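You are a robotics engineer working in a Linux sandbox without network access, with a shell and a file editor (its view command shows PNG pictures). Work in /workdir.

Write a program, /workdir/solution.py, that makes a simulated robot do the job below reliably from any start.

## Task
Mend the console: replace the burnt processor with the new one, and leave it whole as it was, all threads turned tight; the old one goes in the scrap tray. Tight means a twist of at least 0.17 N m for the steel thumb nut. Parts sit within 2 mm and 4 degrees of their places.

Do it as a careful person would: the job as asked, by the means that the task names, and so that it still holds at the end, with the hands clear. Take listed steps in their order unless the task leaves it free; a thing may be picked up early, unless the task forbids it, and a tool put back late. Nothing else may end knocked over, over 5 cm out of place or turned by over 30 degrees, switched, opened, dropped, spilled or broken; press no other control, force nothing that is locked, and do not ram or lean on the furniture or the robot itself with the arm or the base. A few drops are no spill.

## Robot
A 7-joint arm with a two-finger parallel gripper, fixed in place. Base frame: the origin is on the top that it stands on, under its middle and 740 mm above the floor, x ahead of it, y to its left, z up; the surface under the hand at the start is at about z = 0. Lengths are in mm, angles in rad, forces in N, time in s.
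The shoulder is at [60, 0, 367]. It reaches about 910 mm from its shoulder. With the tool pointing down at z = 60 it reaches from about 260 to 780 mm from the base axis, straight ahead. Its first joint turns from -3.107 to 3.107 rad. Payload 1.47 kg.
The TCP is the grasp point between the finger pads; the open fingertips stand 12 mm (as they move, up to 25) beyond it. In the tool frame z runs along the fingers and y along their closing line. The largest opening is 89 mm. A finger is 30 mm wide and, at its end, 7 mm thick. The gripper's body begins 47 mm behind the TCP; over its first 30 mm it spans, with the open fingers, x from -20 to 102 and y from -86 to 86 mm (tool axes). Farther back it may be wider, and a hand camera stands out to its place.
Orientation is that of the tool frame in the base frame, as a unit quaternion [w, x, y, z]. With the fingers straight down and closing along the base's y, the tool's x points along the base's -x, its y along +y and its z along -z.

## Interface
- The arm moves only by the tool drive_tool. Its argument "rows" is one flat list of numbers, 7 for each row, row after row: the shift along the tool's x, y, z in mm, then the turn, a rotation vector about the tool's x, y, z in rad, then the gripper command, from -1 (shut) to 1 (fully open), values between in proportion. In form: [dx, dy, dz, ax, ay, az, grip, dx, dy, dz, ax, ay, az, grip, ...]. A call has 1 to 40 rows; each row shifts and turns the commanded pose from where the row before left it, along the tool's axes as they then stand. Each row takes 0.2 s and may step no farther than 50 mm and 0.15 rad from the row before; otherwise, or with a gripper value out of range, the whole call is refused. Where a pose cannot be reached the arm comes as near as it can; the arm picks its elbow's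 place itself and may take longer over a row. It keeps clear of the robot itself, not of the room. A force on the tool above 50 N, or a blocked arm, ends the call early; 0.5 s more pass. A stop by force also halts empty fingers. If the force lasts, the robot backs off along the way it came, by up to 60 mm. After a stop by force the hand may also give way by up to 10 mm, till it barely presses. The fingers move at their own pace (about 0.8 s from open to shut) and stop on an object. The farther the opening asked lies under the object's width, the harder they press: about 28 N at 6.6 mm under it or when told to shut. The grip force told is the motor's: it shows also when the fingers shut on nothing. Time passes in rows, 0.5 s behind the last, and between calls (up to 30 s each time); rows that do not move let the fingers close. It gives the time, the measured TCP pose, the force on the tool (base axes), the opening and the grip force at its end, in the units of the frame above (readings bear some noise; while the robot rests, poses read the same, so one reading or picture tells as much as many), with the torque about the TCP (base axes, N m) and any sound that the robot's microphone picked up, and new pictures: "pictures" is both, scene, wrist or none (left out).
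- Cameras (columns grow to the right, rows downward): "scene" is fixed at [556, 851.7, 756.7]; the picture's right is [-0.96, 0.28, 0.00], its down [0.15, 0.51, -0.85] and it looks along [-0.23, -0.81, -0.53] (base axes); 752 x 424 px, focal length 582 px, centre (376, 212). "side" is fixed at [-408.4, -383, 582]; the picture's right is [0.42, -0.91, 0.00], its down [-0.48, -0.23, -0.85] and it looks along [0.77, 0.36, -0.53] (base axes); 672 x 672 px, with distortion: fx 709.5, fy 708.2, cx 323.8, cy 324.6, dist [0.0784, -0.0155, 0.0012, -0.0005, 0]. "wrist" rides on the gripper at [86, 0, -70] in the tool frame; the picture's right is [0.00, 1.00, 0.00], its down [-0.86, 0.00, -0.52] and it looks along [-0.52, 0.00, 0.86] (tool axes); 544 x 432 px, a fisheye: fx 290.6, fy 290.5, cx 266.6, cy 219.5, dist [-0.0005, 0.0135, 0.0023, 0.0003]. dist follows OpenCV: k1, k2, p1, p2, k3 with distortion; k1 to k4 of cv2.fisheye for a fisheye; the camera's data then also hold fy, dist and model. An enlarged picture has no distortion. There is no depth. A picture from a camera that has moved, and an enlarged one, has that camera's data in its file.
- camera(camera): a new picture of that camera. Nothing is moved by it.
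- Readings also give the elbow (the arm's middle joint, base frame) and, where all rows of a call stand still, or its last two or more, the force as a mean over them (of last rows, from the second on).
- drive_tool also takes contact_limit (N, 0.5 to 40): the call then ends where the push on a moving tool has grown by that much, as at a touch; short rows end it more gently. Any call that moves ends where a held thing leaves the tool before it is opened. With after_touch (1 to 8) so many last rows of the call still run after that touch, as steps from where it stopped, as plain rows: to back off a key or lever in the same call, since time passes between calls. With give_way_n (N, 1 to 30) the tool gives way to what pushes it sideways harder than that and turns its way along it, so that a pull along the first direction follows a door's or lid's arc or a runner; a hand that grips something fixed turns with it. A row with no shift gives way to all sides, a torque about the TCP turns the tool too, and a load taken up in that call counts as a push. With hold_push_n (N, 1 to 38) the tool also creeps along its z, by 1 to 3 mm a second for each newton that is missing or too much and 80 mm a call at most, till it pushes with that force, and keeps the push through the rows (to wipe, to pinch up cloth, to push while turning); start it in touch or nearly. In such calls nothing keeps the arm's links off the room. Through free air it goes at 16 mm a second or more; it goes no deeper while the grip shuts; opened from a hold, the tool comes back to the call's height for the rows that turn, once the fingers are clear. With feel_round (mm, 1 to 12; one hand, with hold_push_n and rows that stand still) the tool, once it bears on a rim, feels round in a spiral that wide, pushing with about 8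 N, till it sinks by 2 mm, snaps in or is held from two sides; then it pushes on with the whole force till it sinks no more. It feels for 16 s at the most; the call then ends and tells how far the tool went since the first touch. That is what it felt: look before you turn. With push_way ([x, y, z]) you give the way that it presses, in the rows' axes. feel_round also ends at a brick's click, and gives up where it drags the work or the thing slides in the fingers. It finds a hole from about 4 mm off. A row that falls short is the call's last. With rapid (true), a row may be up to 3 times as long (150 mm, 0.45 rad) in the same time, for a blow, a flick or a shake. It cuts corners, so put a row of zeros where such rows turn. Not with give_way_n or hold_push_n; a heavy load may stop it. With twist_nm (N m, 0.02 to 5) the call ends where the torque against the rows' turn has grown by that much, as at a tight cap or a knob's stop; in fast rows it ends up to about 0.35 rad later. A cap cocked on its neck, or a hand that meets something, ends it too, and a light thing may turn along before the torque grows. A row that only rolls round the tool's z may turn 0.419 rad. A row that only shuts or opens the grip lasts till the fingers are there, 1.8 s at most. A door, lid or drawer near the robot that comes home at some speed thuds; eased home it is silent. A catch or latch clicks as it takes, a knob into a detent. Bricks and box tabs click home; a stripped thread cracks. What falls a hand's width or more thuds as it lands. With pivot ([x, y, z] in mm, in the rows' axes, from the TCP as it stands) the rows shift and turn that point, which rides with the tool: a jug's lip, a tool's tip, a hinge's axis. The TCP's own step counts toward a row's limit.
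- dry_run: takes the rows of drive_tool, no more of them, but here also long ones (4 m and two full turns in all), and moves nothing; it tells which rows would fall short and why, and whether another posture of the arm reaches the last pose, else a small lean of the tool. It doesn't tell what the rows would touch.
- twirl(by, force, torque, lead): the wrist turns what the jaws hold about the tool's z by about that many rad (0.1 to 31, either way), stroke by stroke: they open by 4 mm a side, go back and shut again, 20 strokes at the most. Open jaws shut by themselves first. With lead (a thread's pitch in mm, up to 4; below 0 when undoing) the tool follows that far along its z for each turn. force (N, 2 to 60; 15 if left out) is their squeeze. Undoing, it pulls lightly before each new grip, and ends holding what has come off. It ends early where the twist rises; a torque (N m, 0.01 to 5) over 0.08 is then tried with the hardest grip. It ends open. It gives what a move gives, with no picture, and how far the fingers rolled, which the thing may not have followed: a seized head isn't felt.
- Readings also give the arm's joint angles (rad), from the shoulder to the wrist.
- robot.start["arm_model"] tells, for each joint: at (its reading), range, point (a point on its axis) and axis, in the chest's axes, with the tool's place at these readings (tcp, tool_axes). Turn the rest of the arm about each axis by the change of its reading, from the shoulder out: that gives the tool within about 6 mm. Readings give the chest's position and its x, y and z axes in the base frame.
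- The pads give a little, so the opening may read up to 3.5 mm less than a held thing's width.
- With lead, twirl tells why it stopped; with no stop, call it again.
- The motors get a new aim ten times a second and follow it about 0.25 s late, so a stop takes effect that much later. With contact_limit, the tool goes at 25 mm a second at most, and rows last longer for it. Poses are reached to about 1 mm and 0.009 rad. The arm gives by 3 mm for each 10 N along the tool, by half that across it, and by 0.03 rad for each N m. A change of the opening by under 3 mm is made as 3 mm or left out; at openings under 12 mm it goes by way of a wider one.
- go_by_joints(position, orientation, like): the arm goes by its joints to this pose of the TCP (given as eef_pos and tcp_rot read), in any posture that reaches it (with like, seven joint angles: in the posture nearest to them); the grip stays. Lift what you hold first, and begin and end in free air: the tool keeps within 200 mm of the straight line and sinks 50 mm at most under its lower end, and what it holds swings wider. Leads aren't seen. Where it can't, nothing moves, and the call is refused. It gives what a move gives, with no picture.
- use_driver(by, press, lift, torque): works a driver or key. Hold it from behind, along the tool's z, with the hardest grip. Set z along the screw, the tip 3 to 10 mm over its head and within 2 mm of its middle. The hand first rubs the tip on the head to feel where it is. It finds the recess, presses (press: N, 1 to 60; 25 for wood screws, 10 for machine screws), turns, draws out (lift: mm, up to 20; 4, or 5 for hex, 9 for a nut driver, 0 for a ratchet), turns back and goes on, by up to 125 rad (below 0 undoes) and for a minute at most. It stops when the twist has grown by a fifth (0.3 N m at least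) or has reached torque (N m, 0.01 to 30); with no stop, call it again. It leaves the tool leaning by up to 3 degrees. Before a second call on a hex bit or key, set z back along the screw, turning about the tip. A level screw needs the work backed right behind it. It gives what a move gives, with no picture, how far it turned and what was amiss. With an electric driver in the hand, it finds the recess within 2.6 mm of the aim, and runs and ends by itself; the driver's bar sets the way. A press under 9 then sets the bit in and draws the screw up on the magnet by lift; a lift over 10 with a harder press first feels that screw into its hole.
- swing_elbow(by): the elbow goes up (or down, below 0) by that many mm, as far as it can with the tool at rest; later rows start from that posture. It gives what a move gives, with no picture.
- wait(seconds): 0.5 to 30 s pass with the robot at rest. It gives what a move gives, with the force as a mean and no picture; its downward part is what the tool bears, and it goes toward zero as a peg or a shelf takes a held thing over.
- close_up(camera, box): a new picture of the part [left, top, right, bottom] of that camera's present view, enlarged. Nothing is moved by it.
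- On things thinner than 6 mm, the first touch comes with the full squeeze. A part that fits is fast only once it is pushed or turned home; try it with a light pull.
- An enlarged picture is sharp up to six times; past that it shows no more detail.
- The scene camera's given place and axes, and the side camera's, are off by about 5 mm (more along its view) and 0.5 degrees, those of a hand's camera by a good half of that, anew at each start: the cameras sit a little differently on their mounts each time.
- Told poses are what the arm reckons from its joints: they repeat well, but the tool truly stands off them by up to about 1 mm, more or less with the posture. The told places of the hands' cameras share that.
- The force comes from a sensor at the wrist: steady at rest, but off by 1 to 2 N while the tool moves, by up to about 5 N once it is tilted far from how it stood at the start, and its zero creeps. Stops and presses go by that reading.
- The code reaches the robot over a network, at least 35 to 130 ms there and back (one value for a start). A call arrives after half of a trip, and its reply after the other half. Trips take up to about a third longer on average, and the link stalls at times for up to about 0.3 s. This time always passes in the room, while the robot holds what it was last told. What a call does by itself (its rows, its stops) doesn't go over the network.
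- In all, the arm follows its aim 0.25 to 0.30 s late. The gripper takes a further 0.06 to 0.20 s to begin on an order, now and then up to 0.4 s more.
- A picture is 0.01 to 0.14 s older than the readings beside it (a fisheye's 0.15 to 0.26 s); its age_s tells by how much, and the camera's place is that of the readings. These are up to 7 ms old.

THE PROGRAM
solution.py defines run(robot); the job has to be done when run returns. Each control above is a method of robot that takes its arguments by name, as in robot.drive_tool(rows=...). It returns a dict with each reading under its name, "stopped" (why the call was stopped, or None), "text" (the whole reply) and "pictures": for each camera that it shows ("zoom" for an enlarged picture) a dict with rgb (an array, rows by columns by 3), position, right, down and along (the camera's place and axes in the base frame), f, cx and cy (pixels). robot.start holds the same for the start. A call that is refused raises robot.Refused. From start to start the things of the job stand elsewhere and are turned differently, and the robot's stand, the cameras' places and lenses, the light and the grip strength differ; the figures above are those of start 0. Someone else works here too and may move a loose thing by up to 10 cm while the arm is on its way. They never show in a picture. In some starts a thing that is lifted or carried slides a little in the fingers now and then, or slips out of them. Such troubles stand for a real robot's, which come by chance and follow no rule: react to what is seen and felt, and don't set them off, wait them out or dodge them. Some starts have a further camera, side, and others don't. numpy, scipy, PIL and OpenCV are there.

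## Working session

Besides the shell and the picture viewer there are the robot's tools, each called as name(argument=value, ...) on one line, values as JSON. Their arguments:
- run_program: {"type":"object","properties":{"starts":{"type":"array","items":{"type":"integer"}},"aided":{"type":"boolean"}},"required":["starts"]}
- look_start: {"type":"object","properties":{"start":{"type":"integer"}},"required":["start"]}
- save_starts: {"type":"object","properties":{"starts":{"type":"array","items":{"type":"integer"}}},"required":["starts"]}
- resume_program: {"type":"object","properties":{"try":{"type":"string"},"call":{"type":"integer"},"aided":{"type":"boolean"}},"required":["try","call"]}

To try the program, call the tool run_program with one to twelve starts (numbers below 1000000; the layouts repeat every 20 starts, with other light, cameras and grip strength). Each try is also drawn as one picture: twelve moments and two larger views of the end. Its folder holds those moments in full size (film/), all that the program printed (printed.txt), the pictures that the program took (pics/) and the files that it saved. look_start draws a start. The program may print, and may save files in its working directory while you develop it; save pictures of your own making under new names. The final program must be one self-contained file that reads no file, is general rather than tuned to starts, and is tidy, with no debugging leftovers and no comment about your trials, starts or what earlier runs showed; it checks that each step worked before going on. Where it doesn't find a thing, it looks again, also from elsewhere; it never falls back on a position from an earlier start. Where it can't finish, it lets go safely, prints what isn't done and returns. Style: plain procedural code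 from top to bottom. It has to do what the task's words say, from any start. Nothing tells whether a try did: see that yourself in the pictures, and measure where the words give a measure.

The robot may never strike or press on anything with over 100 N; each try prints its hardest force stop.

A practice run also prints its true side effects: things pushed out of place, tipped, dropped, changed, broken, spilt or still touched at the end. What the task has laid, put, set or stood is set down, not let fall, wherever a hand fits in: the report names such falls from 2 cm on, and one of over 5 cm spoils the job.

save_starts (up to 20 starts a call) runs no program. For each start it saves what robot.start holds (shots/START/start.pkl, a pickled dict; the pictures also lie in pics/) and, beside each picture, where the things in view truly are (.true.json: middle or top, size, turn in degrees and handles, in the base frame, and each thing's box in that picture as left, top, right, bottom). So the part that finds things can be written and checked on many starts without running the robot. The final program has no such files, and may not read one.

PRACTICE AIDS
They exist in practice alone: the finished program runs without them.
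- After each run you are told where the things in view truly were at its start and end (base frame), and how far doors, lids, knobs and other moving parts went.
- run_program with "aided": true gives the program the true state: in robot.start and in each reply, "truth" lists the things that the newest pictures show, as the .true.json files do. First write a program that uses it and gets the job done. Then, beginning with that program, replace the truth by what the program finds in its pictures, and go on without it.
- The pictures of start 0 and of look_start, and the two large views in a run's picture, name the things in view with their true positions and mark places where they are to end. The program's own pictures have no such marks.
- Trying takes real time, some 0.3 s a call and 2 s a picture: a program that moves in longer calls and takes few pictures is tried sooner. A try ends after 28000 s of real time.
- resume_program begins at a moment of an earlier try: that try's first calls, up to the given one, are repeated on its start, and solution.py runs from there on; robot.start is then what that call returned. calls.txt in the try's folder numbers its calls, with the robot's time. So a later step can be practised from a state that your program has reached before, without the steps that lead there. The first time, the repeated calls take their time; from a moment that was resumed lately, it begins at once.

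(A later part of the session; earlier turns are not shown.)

run_program(starts=[151,158,160,148,157,140,163,165,166,169,176,172], aided=true)

```text
start 151: the program ran to its end; ended at 1432 s after 949 calls; force stops 0; side effects: none; picture: runs/027_start151/film.png
truly, at the start (base frame, mm): new processor middle [416.0, 122.0, 15.0], turned -135.0 degrees; heat sink middle [356.0, -102.0, 47.0], turned -135.0 degrees; cooling fan middle [356.0, -102.0, 62.0], turned -135.0 degrees; steel thumb nut middle [396.0, -62.0, 76.0], turned -135.0 degrees; steel thumb nut middle [317.0, -141.0, 76.0], turned -135.0 degrees; scrap tray top [245.0, -278.0, 4.0], turned 54.0 degrees; memory card middle [132.0, -388.0, 37.0], turned -135.0 degrees; scrap tray middle [245.0, -278.0, 11.0], turned -126.0 degrees; sound card middle [100.0, -420.0, 37.0], turned -135.0 degrees; processor card middle [68.0, -452.0, 37.0], turned -135.0 degrees; video card middle [-17.0, -353.0, 37.0], turned -135.0 degrees; leaflet middle [534.0, -251.0, 133.0], turned -135.0 degrees; open console middle [366.0, -112.0, 42.0], turned -135.0 degrees
truly, at the end (base frame, mm): new processor middle [356.0, -101.0, 24.0], turned -135.0 degrees; heat sink middle [356.0, -102.0, 47.0], turned -135.0 degrees; cooling fan middle [356.0, -101.0, 62.0], turned -135.0 degrees; steel thumb nut middle [395.0, -61.0, 76.0], turned 25.0 degrees; steel thumb nut middle [316.0, -141.0, 76.0], turned 32.0 degrees; burnt processor middle [245.0, -280.0, 9.0], turned 144.0 degrees; scrap tray top [245.0, -279.0, 4.0], turned 54.0 degrees; scrap tray middle [245.0, -279.0, 11.0], turned -126.0 degrees; memory card middle [132.0, -388.0, 37.0], turned -135.0 degrees; sound card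 middle [100.0, -420.0, 37.0], turned -135.0 degrees; open console middle [365.0, -111.0, 42.0], turned -135.0 degrees; processor card middle [68.0, -452.0, 37.0], turned -135.0 degrees; leaflet middle [534.0, -251.0, 133.0], turned -135.0 degrees; video card middle [-17.0, -353.0, 37.0], turned -135.0 degrees
The console is mended, and the burnt processor is in the scrap tray.
t 1432.3 calls 949

start 158: the program ran to its end; ended at 1444 s after 942 calls; force stops 0; side effects: none; picture: runs/027_start158/film.png
truly, at the start (base frame, mm): new processor middle [158.0, 280.0, 15.0], turned -90.0 degrees; heat sink middle [274.0, 80.0, 47.0], turned -90.0 degrees; cooling fan middle [274.0, 80.0, 62.0], turned -90.0 degrees; steel thumb nut middle [274.0, 136.0, 76.0], turned -90.0 degrees; steel thumb nut middle [274.0, 24.0, 76.0], turned -90.0 degrees; burnt processor middle [274.0, 80.0, 24.0], turned -90.0 degrees; scrap tray top [318.0, -165.0, 4.0], turned 86.0 degrees; memory card middle [318.0, -281.0, 37.0], turned -90.0 degrees; sound card middle [318.0, -326.0, 37.0], turned -90.0 degrees; processor card middle [318.0, -371.0, 37.0], turned -90.0 degrees; scrap tray middle [318.0, -165.0, 11.0], turned -94.0 degrees; leaflet middle [527.0, -560.0, 133.0], turned -90.0 degrees; video card middle [188.0, -361.0, 37.0], turned -90.0 degrees; leaflet middle [524.0, 117.0, 133.0], turned -90.0 degrees
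truly, at the end (base frame, mm): new processor middle [272.0, 79.0, 24.0], turned -90.0 degrees; heat sink middle [272.0, 79.0, 47.0], turned -90.0 degrees; cooling fan middle [272.0, 80.0, 62.0], turned -91.0 degrees; steel thumb nut middle [272.0, 135.0, 76.0], turned 139.0 degrees; steel thumb nut middle [271.0, 23.0, 76.0], turned 101.0 degrees; burnt processor middle [318.0, -163.0, 9.0], turned 177.0 degrees; scrap tray top [318.0, -165.0, 4.0], turned 87.0 degrees; memory card middle [318.0, -281.0, 37.0], turned -90.0 degrees; scrap tray middle [318.0, -165.0, 11.0], turned -93.0 degrees; sound card middle [318.0, -326.0, 37.0], turned -90.0 degrees; processor card middle [318.0, -371.0, 37.0], turned -90.0 degrees; video card middle [188.0, -361.0, 37.0], turned -90.0 degrees; open console middle [286.0, 79.0, 42.0], turned -90.0 degrees; leaflet middle [524.0, 117.0, 133.0], turned -90.0 degrees
The console is mended, and the burnt processor is in the scrap tray.
t 1444.4 calls 942

start 160: the program ran to its end; ended at 657 s after 455 calls; force stops 0; side effects: none; picture: runs/027_start160/film.png
truly, at the start (base frame, mm): new processor middle [380.0, 86.0, 15.0], turned -135.0 degrees; heat sink middle [321.0, -137.0, 47.0], turned -135.0 degrees; cooling fan middle [321.0, -137.0, 62.0], turned -135.0 degrees; steel thumb nut middle [361.0, -98.0, 76.0], turned -135.0 degrees; steel thumb nut middle [281.0, -177.0, 76.0], turned -135.0 degrees; scrap tray top [137.0, -309.0, 4.0], turned 47.0 degrees; red plug middle [614.0, 94.0, 6.0], turned 45.0 degrees; red plug middle [638.0, 118.0, 6.0], turned 45.0 degrees; red patch lead middle [549.0, 183.0, 3.0]; blue plug middle [664.0, 144.0, 6.0], turned 45.0 degrees; blue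 plug middle [688.0, 168.0, 6.0], turned 45.0 degrees; blue patch lead middle [598.0, 233.0, 3.0]; open console middle [331.0, -147.0, 42.0], turned -135.0 degrees; yellow plug middle [632.0, 365.0, 6.0], turned -45.0 degrees; leaflet middle [489.0, -317.0, 133.0], turned -133.0 degrees; yellow plug middle [608.0, 389.0, 6.0], turned -45.0 degrees
truly, at the end (base frame, mm): new processor middle [380.0, 86.0, 15.0], turned -135.0 degrees; heat sink middle [321.0, -137.0, 48.0], turned -135.0 degrees; cooling fan middle [321.0, -137.0, 62.0], turned -135.0 degrees; steel thumb nut middle [311.0, 37.0, 7.0], turned 89.0 degrees; steel thumb nut middle [183.0, -141.0, 7.0], turned -160.0 degrees; scrap tray top [137.0, -309.0, 4.0], turned 47.0 degrees; open console middle [331.0, -147.0, 42.0], turned -135.0 degrees; leaflet middle [489.0, -317.0, 133.0], turned -133.0 degrees; scrap tray middle [137.0, -309.0, 11.0], turned -133.0 degrees; memory card middle [97.0, -424.0, 37.0], turned -135.0 degrees; red plug middle [614.0, 94.0, 6.0], turned 45.0 degrees
Stopped: the second nut was not found. Not done: take off the second nut, take off the fan, take off the heat sink, scrap the burnt processor, put on the new processor, put on the heat sink, put on the fan, put on the first nut, run down the first nut, back off the first nut, put on the second nut, run down the second nut, tighten the second nut, tighten the first nut, tighten the second nut, scrap the burnt processor.
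t 656.9 calls 455

start 148: the program ran to its end; ended at 1416 s after 951 calls; force stops 0; side effects: none; picture: runs/027_start148/film.png
truly, at the start (base frame, mm): new processor middle [310.0, 86.0, 15.0], turned -135.0 degrees; heat sink middle [250.0, -137.0, 47.0], turned -135.0 degrees; cooling fan middle [250.0, -137.0, 62.0], turned -135.0 degrees; steel thumb nut middle [290.0, -98.0, 76.0], turned -135.0 degrees; steel thumb nut middle [211.0, -177.0, 76.0], turned -135.0 degrees; scrap tray top [99.0, -274.0, 4.0], turned 17.0 degrees; leaflet middle [445.0, -283.0, 133.0], turned -136.0 degrees; open console middle [260.0, -147.0, 42.0], turned -135.0 degrees; scrap tray middle [99.0, -274.0, 11.0], turned -163.0 degrees
truly, at the end (base frame, mm): new processor middle [249.0, -136.0, 24.0], turned -135.0 degrees; heat sink middle [249.0, -136.0, 47.0], turned -135.0 degrees; cooling fan middle [249.0, -136.0, 62.0], turned -135.0 degrees; steel thumb nut middle [288.0, -96.0, 76.0], turned 84.0 degrees; steel thumb nut middle [209.0, -176.0, 76.0], turned 44.0 degrees; burnt processor middle [99.0, -275.0, 9.0], turned 108.0 degrees; scrap tray top [99.0, -275.0, 4.0], turned 17.0 degrees; scrap tray middle [99.0, -275.0, 11.0], turned -163.0 degrees; memory card middle [26.0, -424.0, 37.0], turned -135.0 degrees; sound card middle [-6.0, -456.0, 37.0], turned -135.0 degrees; open console middle [259.0, -146.0, 42.0], turned -135.0 degrees; video card middle [-123.0, -388.0, 37.0], turned -135.0 degrees; processor card middle [-38.0, -487.0, 37.0], turned -135.0 degrees; leaflet middle [445.0, -283.0, 133.0], turned -136.0 degrees
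The console is mended, and the burnt processor is in the scrap tray.
t 1416.2 calls 951

start 157: the program ran to its end; ended at 1478 s after 956 calls; force stops 0; side effects: none; picture: runs/027_start157/film.png
truly, at the start (base frame, mm): new processor middle [451.0, 157.0, 15.0], turned -135.0 degrees; heat sink middle [392.0, -67.0, 47.0], turned -135.0 degrees; cooling fan middle [392.0, -67.0, 62.0], turned -135.0 degrees; steel thumb nut middle [431.0, -27.0, 76.0], turned -135.0 degrees; steel thumb nut middle [352.0, -106.0, 76.0], turned -135.0 degrees; scrap tray top [197.0, -147.0, 4.0], turned 51.0 degrees; leaflet middle [538.0, -264.0, 133.0], turned -138.0 degrees; open console middle [402.0, -76.0, 42.0], turned -135.0 degrees; scrap tray middle [197.0, -147.0, 11.0], turned -129.0 degrees
truly, at the end (base frame, mm): new processor middle [391.0, -66.0, 24.0], turned -135.0 degrees; heat sink middle [392.0, -66.0, 47.0], turned -135.0 degrees; cooling fan middle [391.0, -66.0, 62.0], turned -135.0 degrees; steel thumb nut middle [430.0, -26.0, 76.0], turned 84.0 degrees; steel thumb nut middle [351.0, -106.0, 76.0], turned 18.0 degrees; burnt processor middle [194.0, -147.0, 9.0], turned 141.0 degrees; scrap tray top [196.0, -148.0, 4.0], turned 51.0 degrees; scrap tray middle [196.0, -148.0, 11.0], turned -129.0 degrees; memory card middle [167.0, -353.0, 37.0], turned -135.0 degrees; sound card middle [136.0, -385.0, 37.0], turned -135.0 degrees; video card middle [19.0, -318.0, 37.0], turned -135.0 degrees; open console middle [401.0, -76.0, 42.0], turned -135.0 degrees; processor card middle [104.0, -417.0, 37.0], turned -135.0 degrees; leaflet middle [538.0, -264.0, 133.0], turned -138.0 degrees
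The console is mended, and the burnt processor is in the scrap tray.
t 1478.4 calls 956

start 140: the program ran to its end; ended at 1354 s after 921 calls; force stops 0; side effects: none; picture: runs/027_start140/film.png
truly, at the start (base frame, mm): new processor middle [380.0, 86.0, 15.0], turned -135.0 degrees; heat sink middle [321.0, -137.0, 47.0], turned -135.0 degrees; cooling fan middle [321.0, -137.0, 62.0], turned -135.0 degrees; steel thumb nut middle [361.0, -98.0, 76.0], turned -135.0 degrees; steel thumb nut middle [281.0, -177.0, 76.0], turned -135.0 degrees; scrap tray top [137.0, -309.0, 4.0], turned 47.0 degrees; open console middle [331.0, -147.0, 42.0], turned -135.0 degrees; red plug middle [614.0, 94.0, 6.0], turned 45.0 degrees; leaflet middle [489.0, -317.0, 133.0], turned -133.0 degrees; red patch lead middle [549.0, 183.0, 3.0]; red plug middle [639.0, 118.0, 6.0], turned 45.0 degrees
truly, at the end (base frame, mm): new processor middle [320.0, -136.0, 24.0], turned -135.0 degrees; heat sink middle [320.0, -136.0, 47.0], turned -135.0 degrees; cooling fan middle [321.0, -136.0, 62.0], turned -135.0 degrees; steel thumb nut middle [359.0, -96.0, 76.0], turned 78.0 degrees; steel thumb nut middle [280.0, -176.0, 76.0], turned 74.0 degrees; burnt processor middle [137.0, -308.0, 9.0], turned 138.0 degrees; scrap tray top [137.0, -308.0, 4.0], turned 47.0 degrees; scrap tray middle [137.0, -308.0, 11.0], turned -133.0 degrees; memory card middle [97.0, -424.0, 37.0], turned -135.0 degrees; sound card middle [65.0, -456.0, 37.0], turned -135.0 degrees; video card middle [-52.0, -388.0, 37.0], turned -135.0 degrees; processor card middle [33.0, -487.0, 37.0], turned -135.0 degrees; open console middle [330.0, -146.0, 42.0], turned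 -135.0 degrees; leaflet middle [489.0, -317.0, 133.0], turned -133.0 degrees; guide comb middle [-175.0, -532.0, 18.0], turned -135.0 degrees
The console is mended, and the burnt processor is in the scrap tray.
t 1353.6 calls 921

start 163: the program ran to its end; ended at 1315 s after 939 calls; force stops 0; side effects: none; picture: runs/027_start163/film.png
truly, at the start (base frame, mm): new processor middle [416.0, 122.0, 15.0], turned -135.0 degrees; heat sink middle [356.0, -102.0, 47.0], turned -135.0 degrees; cooling fan middle [356.0, -102.0, 62.0], turned -135.0 degrees; steel thumb nut middle [396.0, -62.0, 76.0], turned -135.0 degrees; steel thumb nut middle [317.0, -141.0, 76.0], turned -135.0 degrees; scrap tray top [226.0, -249.0, 4.0], turned 17.0 degrees; red patch lead middle [585.0, 219.0, 3.0]; red plug middle [650.0, 129.0, 6.0], turned 45.0 degrees; red plug middle [674.0, 153.0, 6.0], turned 45.0 degrees; open console middle [366.0, -112.0, 42.0], turned -135.0 degrees; blue patch lead middle [634.0, 268.0, 3.0]; blue plug middle [699.0, 179.0, 6.0], turned 45.0 degrees; blue plug middle [723.0, 203.0, 6.0], turned 45.0 degrees; leaflet middle [522.0, -288.0, 133.0], turned -134.0 degrees
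truly, at the end (base frame, mm): new processor middle [356.0, -101.0, 24.0], turned -135.0 degrees; heat sink middle [356.0, -101.0, 47.0], turned -135.0 degrees; cooling fan middle [356.0, -101.0, 62.0], turned -135.0 degrees; steel thumb nut middle [395.0, -61.0, 76.0], turned 78.0 degrees; steel thumb nut middle [316.0, -141.0, 76.0], turned 11.0 degrees; burnt processor middle [226.0, -250.0, 9.0], turned -163.0 degrees; scrap tray top [226.0, -250.0, 4.0], turned 17.0 degrees; scrap tray middle [226.0, -250.0, 11.0], turned -163.0 degrees; memory card middle [132.0, -388.0, 37.0], turned -135.0 degrees; sound card middle [100.0, -420.0, 37.0], turned -135.0 degrees; open console middle [365.0, -111.0, 42.0], turned -135.0 degrees; processor card middle [68.0, -452.0, 37.0], turned -135.0 degrees; leaflet middle [522.0, -288.0, 133.0], turned -134.0 degrees; video card middle [-17.0, -353.0, 37.0], turned -135.0 degrees
The console is mended, and the burnt processor is in the scrap tray.
t 1315.1 calls 939

start 165: the program ran to its end; ended at 1386 s after 960 calls; force stops 0; side effects: none; picture: runs/027_start165/film.png
truly, at the start (base frame, mm): new processor middle [380.0, 86.0, 15.0], turned -135.0 degrees; heat sink middle [321.0, -137.0, 47.0], turned -135.0 degrees; cooling fan middle [321.0, -137.0, 62.0], turned -135.0 degrees; steel thumb nut middle [361.0, -98.0, 76.0], turned -135.0 degrees; steel thumb nut middle [281.0, -177.0, 76.0], turned -135.0 degrees; scrap tray top [137.0, -253.0, 4.0], turned 41.0 degrees; leaflet middle [508.0, -277.0, 133.0], turned -129.0 degrees; open console middle [331.0, -147.0, 42.0], turned -135.0 degrees
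truly, at the end (base frame, mm): new processor middle [320.0, -137.0, 24.0], turned -135.0 degrees; heat sink middle [321.0, -137.0, 47.0], turned -135.0 degrees; cooling fan middle [321.0, -137.0, 62.0], turned -135.0 degrees; steel thumb nut middle [360.0, -97.0, 76.0], turned 83.0 degrees; steel thumb nut middle [280.0, -176.0, 76.0], turned 49.0 degrees; burnt processor middle [139.0, -253.0, 9.0], turned 129.0 degrees; scrap tray top [139.0, -253.0, 4.0], turned 41.0 degrees; scrap tray middle [139.0, -253.0, 11.0], turned -139.0 degrees; memory card middle [97.0, -424.0, 37.0], turned -135.0 degrees; sound card middle [65.0, -456.0, 37.0], turned -135.0 degrees; video card middle [-52.0, -388.0, 37.0], turned -135.0 degrees; open console middle [330.0, -146.0, 42.0], turned -135.0 degrees; processor card middle [33.0, -487.0, 37.0], turned -135.0 degrees; leaflet middle [508.0, -277.0, 133.0], turned -129.0 degrees
The console is mended, and the burnt processor is in the scrap tray.
t 1385.5 calls 960

start 166: the program ran to its end; ended at 1399 s after 970 calls; force stops 0; side effects: none; picture: runs/027_start166/film.png
truly, at the start (base frame, mm): new processor middle [734.0, 440.0, 15.0], turned -135.0 degrees; heat sink middle [675.0, 216.0, 47.0], turned -135.0 degrees; cooling fan middle [675.0, 216.0, 62.0], turned -135.0 degrees; steel thumb nut middle [714.0, 256.0, 76.0], turned -135.0 degrees; steel thumb nut middle [635.0, 177.0, 76.0], turned -135.0 degrees; scrap tray top [453.0, 108.0, 4.0], turned 49.0 degrees; memory card middle [450.0, -70.0, 37.0], turned -135.0 degrees; sound card middle [418.0, -102.0, 37.0], turned -135.0 degrees; processor card middle [387.0, -134.0, 37.0], turned -135.0 degrees; video card middle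 [302.0, -35.0, 37.0], turned -135.0 degrees; scrap tray middle [453.0, 108.0, 11.0], turned -131.0 degrees; leaflet middle [773.0, 9.0, 133.0], turned -133.0 degrees; guide comb middle [179.0, -179.0, 18.0], turned -135.0 degrees; open console middle [685.0, 206.0, 42.0], turned -135.0 degrees; guide comb middle [147.0, -147.0, 18.0], turned -135.0 degrees; leaflet middle [401.0, -415.0, 133.0], turned -135.0 degrees
truly, at the end (base frame, mm): new processor middle [674.0, 216.0, 24.0], turned -135.0 degrees; heat sink middle [674.0, 216.0, 47.0], turned -135.0 degrees; cooling fan middle [675.0, 216.0, 62.0], turned -135.0 degrees; steel thumb nut middle [714.0, 256.0, 76.0], turned 70.0 degrees; steel thumb nut middle [634.0, 176.0, 76.0], turned 41.0 degrees; burnt processor middle [452.0, 107.0, 9.0], turned -130.0 degrees; scrap tray top [453.0, 108.0, 4.0], turned 49.0 degrees; scrap tray middle [453.0, 108.0, 11.0], turned -131.0 degrees; memory card middle [450.0, -70.0, 37.0], turned -135.0 degrees; video card middle [302.0, -35.0, 37.0], turned -135.0 degrees; sound card middle [418.0, -102.0, 37.0], turned -135.0 degrees; processor card middle [387.0, -134.0, 37.0], turned -135.0 degrees; open console middle [684.0, 206.0, 42.0], turned -135.0 degrees; leaflet middle [773.0, 9.0, 133.0], turned -133.0 degrees
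The console is mended, and the burnt processor is in the scrap tray.
t 1399.0 calls 970

start 169: the program ran to its end; ended at 1347 s after 916 calls; force stops 0; side effects: none; picture: runs/027_start169/film.png
truly, at the start (base frame, mm): new processor middle [734.0, 440.0, 15.0], turned -135.0 degrees; heat sink middle [675.0, 216.0, 47.0], turned -135.0 degrees; cooling fan middle [675.0, 216.0, 62.0], turned -135.0 degrees; steel thumb nut middle [714.0, 256.0, 76.0], turned -135.0 degrees; steel thumb nut middle [635.0, 177.0, 76.0], turned -135.0 degrees; burnt processor middle [675.0, 216.0, 24.0], turned -135.0 degrees; scrap tray top [465.0, 107.0, 4.0], turned 58.0 degrees; scrap tray middle [465.0, 107.0, 11.0], turned -122.0 degrees; open console middle [685.0, 206.0, 42.0], turned -135.0 degrees; memory card middle [450.0, -70.0, 37.0], turned -135.0 degrees; video card middle [302.0, -35.0, 37.0], turned -135.0 degrees
truly, at the end (base frame, mm): new processor middle [674.0, 216.0, 24.0], turned -135.0 degrees; heat sink middle [675.0, 216.0, 47.0], turned -135.0 degrees; cooling fan middle [675.0, 216.0, 62.0], turned -135.0 degrees; steel thumb nut middle [713.0, 256.0, 76.0], turned 84.0 degrees; steel thumb nut middle [635.0, 177.0, 76.0], turned 49.0 degrees; burnt processor middle [465.0, 107.0, 9.0], turned -122.0 degrees; scrap tray top [466.0, 107.0, 4.0], turned 58.0 degrees; scrap tray middle [466.0, 107.0, 11.0], turned -122.0 degrees; memory card middle [450.0, -70.0, 37.0], turned -135.0 degrees; sound card middle [418.0, -102.0, 37.0], turned -135.0 degrees; video card middle [302.0, -35.0, 37.0], turned -135.0 degrees; processor card middle [387.0, -134.0, 37.0], turned -135.0 degrees; open console middle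 [684.0, 207.0, 42.0], turned -135.0 degrees; leaflet middle [865.0, 67.0, 133.0], turned -134.0 degrees
The console is mended, and the burnt processor is in the scrap tray.
t 1347.1 calls 916

start 176: the program ran to its end; ended at 1391 s after 966 calls; force stops 0; side effects: none; picture: runs/027_start176/film.png
truly, at the start (base frame, mm): new processor middle [451.0, 157.0, 15.0], turned -135.0 degrees; heat sink middle [392.0, -66.0, 47.0], turned -135.0 degrees; cooling fan middle [392.0, -66.0, 62.0], turned -135.0 degrees; steel thumb nut middle [431.0, -27.0, 76.0], turned -135.0 degrees; steel thumb nut middle [352.0, -106.0, 76.0], turned -135.0 degrees; scrap tray top [240.0, -208.0, 4.0], turned 53.0 degrees; open console middle [402.0, -76.0, 42.0], turned -135.0 degrees; red patch lead middle [620.0, 254.0, 3.0]
truly, at the end (base frame, mm): new processor middle [389.0, -65.0, 24.0], turned -135.0 degrees; heat sink middle [390.0, -65.0, 47.0], turned -135.0 degrees; cooling fan middle [390.0, -65.0, 62.0], turned -135.0 degrees; steel thumb nut middle [429.0, -26.0, 76.0], turned 54.0 degrees; steel thumb nut middle [349.0, -105.0, 76.0], turned -18.0 degrees; burnt processor middle [239.0, -208.0, 9.0], turned 143.0 degrees; scrap tray top [240.0, -208.0, 4.0], turned 53.0 degrees; scrap tray middle [240.0, -208.0, 11.0], turned -127.0 degrees; memory card middle [167.0, -353.0, 37.0], turned -135.0 degrees; sound card middle [136.0, -385.0, 37.0], turned -135.0 degrees; open console middle [399.0, -75.0, 42.0], turned -135.0 degrees; video card middle [19.0, -318.0, 37.0], turned -135.0 degrees; processor card middle [104.0, -417.0, 37.0], turned -135.0 degrees; leaflet middle [546.0, -232.0, 133.0], turned -141.0 degrees
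The console is mended, and the burnt processor is in the scrap tray.
t 1391.0 calls 966

start 172: the program ran to its end; ended at 1394 s after 966 calls; force stops 0; side effects: none; picture: runs/027_start172/film.png
truly, at the start (base frame, mm): new processor middle [730.0, -208.0, 15.0], turned -180.0 degrees; heat sink middle [530.0, -324.0, 47.0], turned 180.0 degrees; cooling fan middle [530.0, -324.0, 62.0], turned -180.0 degrees; steel thumb nut middle [586.0, -324.0, 76.0], turned -180.0 degrees; steel thumb nut middle [474.0, -324.0, 76.0], turned -180.0 degrees; scrap tray top [276.0, -365.0, 4.0], turned 8.0 degrees
truly, at the end (base frame, mm): new processor middle [530.0, -324.0, 24.0], turned -180.0 degrees; heat sink middle [529.0, -324.0, 47.0], turned -180.0 degrees; cooling fan middle [530.0, -324.0, 62.0], turned -180.0 degrees; steel thumb nut middle [585.0, -323.0, 76.0], turned 28.0 degrees; steel thumb nut middle [473.0, -324.0, 76.0], turned -35.0 degrees; burnt processor middle [275.0, -365.0, 9.0], turned -172.0 degrees; scrap tray top [276.0, -365.0, 4.0], turned 8.0 degrees; memory card middle [169.0, -368.0, 37.0], turned -180.0 degrees; scrap tray middle [276.0, -365.0, 11.0], turned -172.0 degrees; sound card middle [124.0, -368.0, 37.0], turned -180.0 degrees; processor card middle [79.0, -368.0, 37.0], turned -180.0 degrees; video card middle [89.0, -238.0, 37.0], turned -180.0 degrees; open console middle [530.0, -338.0, 42.0], turned -180.0 degrees; leaflet middle [549.0, -555.0, 133.0], turned -177.0 degrees
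The console is mended, and the burnt processor is in the scrap tray.
t 1394.0 calls 966
```

```bash
cd /workdir; grep -v "< sight\|untwist_arm" runs/027_start160/log.txt | cut -c1-220 | sed -n 30,130p
```

```text
 142  258.5 ...< measure_held  = True [-0.22 -0.24 25.61] [4. 0. 5.] w24.0 q[0.9]
 144  265.9 ....! drive_tool {'contact_limit': 3} [311.3, 36.6, 25.5] w24.0 F[0.0, 0.3, -0.3] j[-0.1 -0.4] stopped in row 9: the force on the tool changed by as much as was asked; the commanded pose now lies on the row's
 144  265.9 ...< lower 18 3 = False H(311.4,35.8,25.5 h44.8 l0.3) F[0.0, 0.3, -0.3] [143.07 -70.13 0.00]
 146  267.0 ...< measure_held  = True [-0.2  -0.29 25.67] [ 4. -0.  5.] w24.0 q[0.9]
 148  273.6 ...< lower -114.60 6 = True H(310.0,37.1,140.6 h44.8 l0.3) F[0.1, -0.1, 0.1] 
 148  273.6 ..< set_down P(308.6,36.0,0.0 y45.1 t0.0) = True 
 148  273.6 .< park first nut = None 
 151  276.1 .< locate first nut = P(311.3,36.3,-0.0 y44.5 t0.0) q[0.93, 0.93, 0.93] T[311.0, 37.0, 7.0]y89.0t0 T[281.0, -177.0, 76.0]y-135.0t0
 151  276.1 < take_off first nut = None 
 151  276.1 > take_off second nut
 151  276.1 .> unscrew second nut
 156  282.2 ...< locate second nut = P(282.3,-177.5,70.1 y45.1 t0.0) q[0.86, 0.86, 0.1] T[311.0, 37.0, 7.0]y89.0t0 T[281.0, -177.0, 76.0]y-135.0t0
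 164  291.5 ...< line_up H(282.3,-177.5,123.3 h45.1 l0.0) = None err [-0.33 -0.02  0.35] [ 3. -1.  3.]
 165  293.5 ..< reach_for second nut 2 = P(282.3,-177.5,70.1 y45.1 t0.0) H(281.6,-177.4,97.7 h45.3 l0.1) j3 -0.2
 165  293.5 ..> turn_nut 5.30
 240  409.4 ..< turn_nut 5.30 =  
 240  409.4 .< unscrew second nut = True 
 240  409.4 .> pick second nut
 245  413.1 ...< locate second nut = P(281.8,-177.4,74.3 y45.0 t0.0) q[0.81, 0.81, 0.81] T[311.0, 37.0, 7.0]y89.0t0 T[281.0, -176.0, 81.0]y93.0t0
 251  420.1 ...< line_up H(281.8,-177.4,125.5 h45.0 l0.0) = None err [0.21 0.21 0.85] [ 4.  2. -1.]
 252  422.2 ..< reach_for second nut = P(281.8,-177.4,74.3 y45.0 t0.0) H(281.6,-177.5,100.0 h45.0 l0.1) j3 -0.4
 255  424.5 ...< measure_held [2 2 0.20] = True [-0.63  0.19 25.71] [-4. -1.  1.] w24.4 q[0.9]
 256  425.9 ...< lower -10.00 6 = True H(280.9,-177.4,109.7 h44.9 l0.1) F[-0.1, 0.0, -0.3] [1.37 13.97 0.00]
 257  428.0 ...< lower -30.30 6 = True H(280.7,-177.1,140.4 h45.0 l0.1) F[-0.1, -0.2, -0.5] [1.49 44.67 0.00]
 257  428.0 ..< lift second nut P(281.8,-177.4,74.3 y45.0 t0.0) = True 
 257  428.0 .< pick second nut = True 
 257  428.0 .> park second nut
 257  428.0 ..< free_place second nut = P(46.1,-253.0,0.0 y30.1 t0.0) 
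 260  432.9 ...< measure_held  = True [-0.58 -0.06 25.59] [-5. -1.  1.] w24.4 q[0.89]
 261  434.9 ...! drive_tool {'contact_limit': 4} [45.0, -249.6, 110.6] w0.0 F[-0.5, -0.4, -0.6] j[-0.9 -1.8] heard: thud | stopped in row 7: the held thing left the tool; the commanded pose is now the measured one
 261  434.9 ...< measure_held  = False [-0.58 -0.06 25.59] [-5. -1.  1.] w0.0 q[0.89]
 262  435.8 ..< set_down P(46.1,-253.0,0.0 y30.1 t0.0) = False 
 262  435.8 .< park second nut = None 
 273  446.0 ..< spot_in second nut = None 
 273  446.0 ..> search second nut
 284  459.9 ...< spot_in second nut = None 
 286  461.6 ...< find_fallen second nut [44.5, -250.5, 0.0] = None q[0.08, 0.15, 0.14, 0.11] T[311.0, 37.0, 7.0]y89.0t0 T[183.0, -141.0, 7.0]y-160.0t180
 301  478.4 ...< spot_in second nut = None 
 303  480.1 ...< find_fallen second nut [44.5, -250.5, 0.0] = None q[0.08, 0.16, 0.13, 0.14] T[311.0, 37.0, 7.0]y89.0t0 T[183.0, -141.0, 7.0]y-160.0t180
 312  494.6 ...< spot_in second nut = None 
 317  501.6 ...< spot_in second nut = P(184.7,-142.6,-0.0 y45.0 t0.0) 
 317  501.6 ..< search second nut = P(184.7,-142.6,-0.0 y45.0 t0.0) 
 322  510.9 ..< find_fallen second nut [184.7, -142.6, -0.0] = None q[0.7, 0.73, 0.7, 0.71] T[311.0, 37.0, 7.0]y89.0t0 T[183.0, -141.0, 7.0]y-160.0t180
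 338  527.5 ..< spot_in second nut = None 
 338  527.5 ..> search second nut
 355  545.0 ...< spot_in second nut = None 
 357  546.4 ...< find_fallen second nut [184.7, -142.6, -0.0] = None q[0.68, 0.7, 0.66, 0.67] T[311.0, 37.0, 7.0]y89.0t0 T[183.0, -141.0, 7.0]y-160.0t180
 374  566.3 ...< spot_in second nut = None 
 376  567.7 ...< find_fallen second nut [184.7, -142.6, -0.0] = None q[0.7, 0.71, 0.63, 0.57] T[311.0, 37.0, 7.0]y89.0t0 T[183.0, -141.0, 7.0]y-160.0t180
 385  583.0 ...< spot_in second nut = None 
 394  595.1 ...< spot_in second nut = None 
 411  609.5 ...< spot_in second nut = None 
 422  623.8 ...< spot_in second nut = None 
 435  638.8 ...< spot_in second nut = None 
 454  655.8 ...< spot_in second nut = None 
 454  655.8 > withdraw 
 455  656.9 < withdraw  = None 
```

```bash
cd /workdir && for d in runs/027_*; do echo "$d end=$(grep -c 'END GRIP' $d/log.txt) resets=$(grep -c '! go_by_joints' $d/log.txt) refused=$(grep -c REFUSED $d/log.txt) left=$(grep -c 'left the tool' $d/log.txt) blocked=$(grep -c 'was blocked' $d/log.txt) low=$(grep 'low_way' $d/log.txt | grep -c None)/$(grep -c low_way $d/log.txt)"; done
```

```text
runs/027_start140 end=2 resets=4 refused=0 left=0 blocked=0 low=0/2
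runs/027_start148 end=2 resets=3 refused=0 left=0 blocked=0 low=0/2
runs/027_start151 end=2 resets=1 refused=0 left=0 blocked=0 low=0/2
runs/027_start157 end=2 resets=6 refused=0 left=0 blocked=0 low=0/2
runs/027_start158 end=2 resets=2 refused=0 left=0 blocked=0 low=0/2
runs/027_start160 end=0 resets=1 refused=0 left=1 blocked=0 low=0/0
runs/027_start163 end=2 resets=2 refused=0 left=0 blocked=0 low=0/2
runs/027_start165 end=2 resets=5 refused=0 left=0 blocked=0 low=0/2
runs/027_start166 end=2 resets=1 refused=0 left=0 blocked=0 low=0/3
runs/027_start169 end=0 resets=0 refused=0 left=0 blocked=0 low=0/3
runs/027_start172 end=2 resets=1 refused=0 left=0 blocked=0 low=0/3
runs/027_start176 end=2 resets=3 refused=0 left=1 blocked=0 low=0/2
```

```bash
cd /workdir && cat x_slip.py; for d in runs/018_* runs/022_*; do echo "== $d: $(tail -3 $d/printed.txt | head -1 | cut -c1-70)"; grep -n "SLIP\|DROP\|left the tool" $d/log.txt | cut -c1-130 | head -3; grep "find_fallen\|< locate" $d/log.txt | tail -1 | sed 's/q\[[^]]*\]//' | cut -c1-200; done
```

```text
_lf, _gr, _RB = lift, get_ready, _Robot
_S = dict(at=None)
def get_ready(robot):
    _S["rng"] = np.random.default_rng(int(robot.start["pictures"]["wrist"]["rgb"].sum()) % 100000)
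    _gr(robot)
def lift(robot, name, T):
    _S["at"] = _D["t"] + 1.1 + _S["rng"].uniform(1, 9.5) if _S["rng"].random() < 0.4 else None
    return _lf(robot, name, T)
def run_down(robot, name): pass
def back_off(robot, name): pass
def tighten(robot, name): pass
class _Robot(_RB):
    def drive_tool(s, **k):
        call = _RB.__getattr__(s, "drive_tool")
        if _S["at"] is None or STATE["held"] is None: return call(**k)
        rows = np.reshape(k["rows"], (-1, 7)).copy()
        if rows[0, 6] > -0.99: return call(**k)
        dur = np.maximum(0.2, np.linalg.norm(rows[:, :3], axis=1) / 25) if "contact_limit" in k else np.full(len(rows), 0.2)
        late = np.flatnonzero(_D["t"] + np.cumsum(dur) > _S["at"])
        if len(late) == 0 or not np.abs(rows[:, :6]).any(): return call(**k)
        _S["at"] = None
        rows = rows[:late[0] + 3]; rows[late[0]:, 6] = 2 * (STATE["width"] + 5) / FULL_OPENING - 1
        k["rows"] = rows.ravel().tolist(); call(**k)
        s.wait(seconds=0.6)
        r = call(rows=[0, 0, 0, 0, 0, 0, -1]); r["stopped"] = "the held thing left the tool"
        s.camera(camera="wrist"); s.camera(camera="scene")
        _log(f"DROP {STATE['held']} at {r['eef_pos']} local {np.round(apply(np.linalg.inv(place_of('console')), r['eef_pos'])[:2])} w{r['grip_width']} {_tr(STATE['held'])}")
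        return r
== runs/018_start52: Stopped: the second nut could not be located. Not done: take off secon
71: 263  380.2 ...DROP second nut at H(479.2,-257.3,141.4 h-0.2 l0.2) local [-51.  67.] T[585.0, -192.0, 7.0]y49.0t0 T[468.0, -304
 465  544.2 ...< find_fallen second nut [468.3, -305.2, 10.0] = P(464.3,-304.2,8.8 y4.6 t17.5)  T[585.0, -192.0, 7.0]y49.0t0 T[468.0, -304.0, 23.0]y-73.0t180
== runs/018_start53: Stopped: the heat sink was not found. Not done: take off heat sink, sc
36: 136  198.4 ...DROP first nut at H(374.1,-8.3,140.2 h44.8 l-0.0) local [79.  4.] T[360.0, -27.0, 81.0]y86.0t0 T[281.0, -106.0, 
195: 500  657.7 ...DROP heat sink at H(326.7,-12.0,141.2 h45.9 l-0.2) local [44. 32.] T[334.0, 71.0, 26.0]y-156.0t90
 515  695.9 ...< find_fallen heat sink [326.5, -11.6, 0.0] = None  T[334.0, 71.0, 26.0]y-156.0t90
== runs/018_start54: Stopped: the fingers could not get round the first nut. Not done: take
36: 139  201.8 ...DROP first nut at H(613.5,205.2,140.0 h45.1 l0.0) local [51. 35.] T[604.0, 209.0, 23.0]y-4.0t180 T[564.0, 106.0,
 346  398.7 ...< locate first nut = P(601.6,207.3,10.2 y45.4 t0.0)  T[604.0, 209.0, 23.0]y-4.0t180 T[564.0, 106.0, 76.0]y-135.0t0
== runs/018_start55: Stopped: the fingers could not get round the heat sink. Not done: put 
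118: 316  462.2 ...DROP heat sink at H(568.5,146.1,138.9 h45.3 l0.1) local [-25.  27.] T[555.0, 152.0, 42.0]y-136.0t18
188: 425  645.9 ...DROP burnt processor at H(553.0,176.2,69.2 h58.7 l-0.2) local [-14.  60.] T[566.0, 181.0, 26.0]y-130.0t18
285: 567  843.7 ..DROP heat sink at H(568.9,145.5,140.6 h45.0 l-0.4) local [-25.  27.] T[543.0, 143.0, 40.0]y-119.0t9
 638  964.3 ...< locate heat sink = P(542.0,143.7,21.6 y61.2 t9.4)  T[543.0, 143.0, 40.0]y-119.0t9
== runs/018_start56: The console is mended, and the burnt processor is in the scrap tray.
37: 147  219.7 ...DROP first nut at H(460.0,-3.2,141.6 h44.7 l-0.1) local [94. -4.] T[680.0, 139.0, 7.0]y-58.0t0 T[352.0, -106.0, 
139: 401  549.5 ...DROP fan at H(385.7,-44.6,141.4 h45.4 l-0.1) local [12. 18.] T[387.0, -54.0, 62.0]y-135.0t0
266: 575  828.2 ..DROP heat sink at H(424.0,77.9,139.1 h44.9 l0.1) local [126.  78.] T[398.0, 85.0, 19.0]y-110.0t0
 983 1447.6 .< locate burnt processor = P(236.2,-209.5,4.0 y-37.1 t0.0)  T[237.0, -210.0, 9.0]y143.0t0
== runs/018_start57: Stopped: the second nut was not found. Not done: take off second nut, 
70: 258  372.0 ...DROP second nut at H(343.5,-42.4,141.2 h45.1 l0.0) local [-16.  51.] T[515.0, 56.0, 7.0]y90.0t0 T[357.0, -51.0, 
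 307  414.0 ...< find_fallen second nut [343.3, -42.8, 0.0] = None  T[515.0, 56.0, 7.0]y90.0t0 T[357.0, -51.0, 28.0]y40.0t90
== runs/018_start58: Stopped: the heat sink was not found. Not done: take off heat sink, sc
118: 333  508.2 ...DROP heat sink at H(384.0,-22.5,139.9 h89.8 l0.6) local [-101. -110.] T[413.0, -53.0, 26.0]y-74.0t90
 348  544.4 ...< find_fallen heat sink [384.2, -22.7, 0.0] = None  T[413.0, -53.0, 26.0]y-74.0t90
== runs/018_start59: Stopped: the first nut was not found. Not done: take off first nut, ta
37: 140  208.1 ...DROP first nut at H(392.0,-12.7,139.8 h44.6 l0.3) local [ 90. -12.] T[377.0, -16.0, 30.0]y149.0t124 T[281.0, -10
 195  257.0 ...< find_fallen first nut [391.4, -13.1, 0.0] = None  T[377.0, -16.0, 30.0]y149.0t124 T[281.0, -106.0, 76.0]y-135.0t0
== runs/018_start60: Stopped: the fingers could not get round the second nut. Not done: tak
37: 149  220.6 ...DROP first nut at H(357.2,-75.8,139.2 h44.8 l-0.1) local [68. 17.] T[328.0, -10.0, 7.0]y-153.0t180 T[281.0, -177
79: 293  411.4 ...DROP second nut at H(313.7,-104.0,140.6 h44.7 l0.0) local [17. 28.] T[328.0, -10.0, 7.0]y-153.0t180 T[289.0, -10
 344  466.2 ...< locate second nut = P(289.0,-101.4,11.8 y44.9 t0.2)  T[328.0, -10.0, 7.0]y-153.0t180 T[289.0, -102.0, 23.0]y21.0t180
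== runs/018_start61: Stopped: the fingers could not get round the first nut. Not done: take
36: 138  208.4 ...DROP first nut at H(589.6,-290.9,140.0 h-0.1 l-0.0) local [58. 33.] T[583.0, -272.0, 26.0]y5.0t38 T[474.0, -324.
 182  280.1 ...< locate first nut = P(585.4,-268.1,17.2 y-0.7 t30.3)  T[583.0, -272.0, 26.0]y6.0t38 T[474.0, -324.0, 76.0]y-180.0t0
== runs/022_start120: Stopped: the fingers could not get round the burnt processor. Not done
71: 267  384.4 ...DROP second nut at [177.1, -233.4, 121.7] local [-170.   33.] w0.0 T[323.0, 32.0, 7.0]y98.0t0 T[179.0, -233.0, 7
117: 322  461.4 ...DROP heat sink at [300.0, 93.3, 139.1] local [148. 178.] w0.0 T[305.0, 68.0, 19.0]y-144.0t0
140: 355  508.1 ...DROP burnt processor at [148.5, -281.4, 69.9] local [-224.   19.] w0.0 T[170.0, -256.0, 12.0]y137.0t31
 515  736.0 ...< locate burnt processor = P(316.1,-142.9,-0.0 y45.0 t0.0)  T[170.0, -256.0, 12.0]y137.0t31
== runs/022_start121: Stopped: the console was not found. Not done: take off the first nut, 
== runs/022_start122: Stopped: the first nut could not be located. Not done: take off the fi
36: 146  224.3 ...DROP first nut at [324.9, 604.3, 66.8] local [174.  -1.] w0.0 T[234.0, 607.0, 7.0]y-2.0t180 T[324.0, 374.0, 76.0
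 246  336.6 ...< find_fallen first nut [235.2, 608.8, -0.0] = P(234.7,602.7,-8.3 y-0.4 t17.2)  T[234.0, 607.0, 7.0]y-2.0t180 T[324.0, 374.0, 76.0]y-90.0t0
== runs/022_start123: Stopped: the second nut was not found. Not done: put on the second nut
36: 147  219.3 ...DROP first nut at [477.1, 16.4, 49.5] local [170.  -2.] w0.0 T[477.0, 16.0, 7.0]y85.0t0 T[317.0, -142.0, 76.0]y-
68: 263  370.2 ...DROP second nut at [518.9, 56.9, 125.0] local [228.  -2.] w0.0 T[477.0, 16.0, 7.0]y85.0t0 T[502.0, 297.0, 12.0]y
258: 528  749.0 ..DROP first nut at [445.9, -19.9, 140.1] local [122.  -6.] w0.0 T[478.0, 16.0, 120.0]y85.0t0 T[502.0, 297.0, 12.0
 808 1038.5 .....< find_fallen second nut [476.1, 14.5, -0.0] = None  T[395.0, -63.0, 76.0]y45.0t180 T[502.0, 297.0, 12.0]y-112.0t90
== runs/022_start124: Stopped: the second nut could not be fitted. Not done: put on the seco
70: 266  383.4 ...DROP second nut at [473.3, 201.4, 68.0] local [-53. 132.] w0.0 T[549.0, 276.0, 7.0]y97.0t0 T[428.0, 318.0, 7.0]y
166: 407  563.1 ...DROP burnt processor at [458.0, 37.9, 54.9] local [-180.   27.] w0.0 T[459.0, 35.0, 9.0]y-132.0t0
389: 790 1065.8 ....DROP second nut at [430.0, 319.0, 50.8] local [  0. 246.] w0.0 T[643.0, 185.0, 81.0]y96.0t0 T[429.0, 310.0, 7.
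 769 1039.1 ...< locate second nut = P(429.4,319.8,-0.0 y45.3 t0.0)  T[643.0, 185.0, 81.0]y96.0t0 T[428.0, 318.0, 7.0]y-47.0t180
== runs/022_start125: Stopped: the first nut was not found. Not done: take off the first nut
30: 141  205.0 ....DROP first nut at [359.8, -97.9, 140.2] local [55. -1.] w0.0 T[396.0, -119.0, 28.0]y-153.0t90 T[281.0, -177.0, 
 206  260.6 .....< find_fallen first nut [360.0, -96.9, 70.4] = None  T[396.0, -119.0, 28.0]y-153.0t90 T[281.0, -177.0, 76.0]y-135.0t0
== runs/022_start126: Stopped: the first nut could not be located. Not done: put on the firs
71: 263  374.6 ...DROP second nut at [569.0, 289.0, 127.9] local [-25. 127.] w0.0 T[622.0, 348.0, 7.0]y101.0t0 T[548.0, 292.0, 7.0
304: 692  790.1 ...DROP second nut at [551.7, 295.9, 140.9] local [-32. 144.] w0.0 T[622.0, 348.0, 7.0]y101.0t0 T[534.0, 308.0, 7.
334: 749  846.4 ....DROP fan at [675.1, 216.4, 140.0] local [-1.  0.] w0.0 T[674.0, 216.0, 62.0]y-135.0t0
1500 1712.3 .....< find_fallen first nut [655.0, 330.5, -6.5] = P(655.5,330.9,-6.2 y-1.7 t15.2)  T[655.0, 333.0, 16.0]y13.0t180 T[534.0, 308.0, 7.0]y54.0t180
== runs/022_start127: The console is mended, and the burnt processor is in the scrap tray.
88: 291  410.1 ....DROP fan at [324.0, 430.9, 140.3] local [-0. -0.] w0.0 T[323.0, 430.0, 62.0]y-90.0t0
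125: 342  479.6 ....! drive_tool {'contact_limit': 6} [324.4, 430.6, 134.1] w0.0 F[-0.1, -0.5, 0.0] j[ 0.4 -0.3] stopped in row 15
189: 433  606.6 ....DROP new processor at [207.7, 630.4, 54.2] local [200. 115.] w0.0 T[208.0, 630.0, 15.0]y-91.0t0
1003 1367.4 .< locate burnt processor = P(298.6,209.9,4.0 y67.0 t0.0)  T[299.0, 209.0, 9.0]y-113.0t0
== runs/022_start128: Stopped: the second nut was not found. Not done: take off the second n
30: 142  218.7 ....DROP first nut at [290.6, -97.4, 129.8] local [57. -1.] w0.0 T[290.0, -98.0, 81.0]y92.0t0 T[211.0, -177.0, 76.0
134: 433  602.4 ...DROP second nut at [-28.6, -257.3, 125.0] local [-280.  114.] w0.0 T[120.0, -396.0, 7.0]y48.0t0 T[-28.0, -257.0
 469  639.2 ...< find_fallen second nut [-29.0, -257.1, 0.0] = None  T[120.0, -396.0, 7.0]y48.0t0 T[-28.0, -257.0, 120.0]y63.0t1
== runs/022_start130: Stopped: the first nut could not be located. Not done: put on the firs
70: 258  395.2 ...DROP second nut at [476.5, -192.5, 67.5] local [-53. 131.] w0.0 T[585.0, -192.0, 7.0]y47.0t0 T[528.0, -231.0, 7.
146: 367  550.0 ...DROP burnt processor at [310.5, -285.5, 54.6] local [-219.   39.] w0.0 T[310.0, -286.0, 9.0]y-167.0t0
247: 530  773.7 ....DROP first nut at [584.3, -193.0, 81.0] local [ 55. 130.] w0.0 T[587.0, -132.0, 7.0]y-45.0t180 T[528.0, -231.0
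1007 1290.4 .....< find_fallen first nut [586.7, -191.5, 12.6] = P(586.5,-191.3,4.0 y-0.7 t6.6)  T[582.0, -191.0, 7.0]y-45.0t180 T[528.0, -231.0, 7.0]y-10.0t0
== runs/022_start133: Stopped: the fan was not found. Not done: take off the fan, take off t
88: 286  430.2 ....DROP fan at [320.4, -66.6, 140.2] local [1. 1.] w0.0 T[319.0, -65.0, 79.0]y-129.0t1
124: 344  517.2 ...DROP fan at [309.3, -27.4, 139.9] local [21. 37.] w0.0 T[289.0, -44.0, 51.0]y-100.0t52
 359  553.3 ...< find_fallen fan [309.5, -27.6, 0.0] = None  T[289.0, -44.0, 51.0]y-100.0t52
== runs/022_start138: Stopped: the fan could not be located. Not done: put on the fan, put o
93: 290  441.2 ...! drive_tool {} [309.9, 291.2, 140.3] w32.5 F[0.0, -0.4, 0.7] j[ 0.2 -0.7] heard: thud | stopped in row 10: the 
139: 352  536.0 ...DROP burnt processor at [320.6, 78.5, 70.1] local [ -1. -48.] w0.0 T[284.0, 79.0, 28.0]y-94.0t7
165: 391  592.9 ...DROP burnt processor at [320.7, -166.3, 56.8] local [-245.  -51.] w0.0 T[316.0, -169.0, 9.0]y174.0t0
 526  816.6 ...< locate fan = P(317.5,292.0,0.0 y113.9 t0.0)  T[318.0, 292.0, 8.0]y-66.0t0
```

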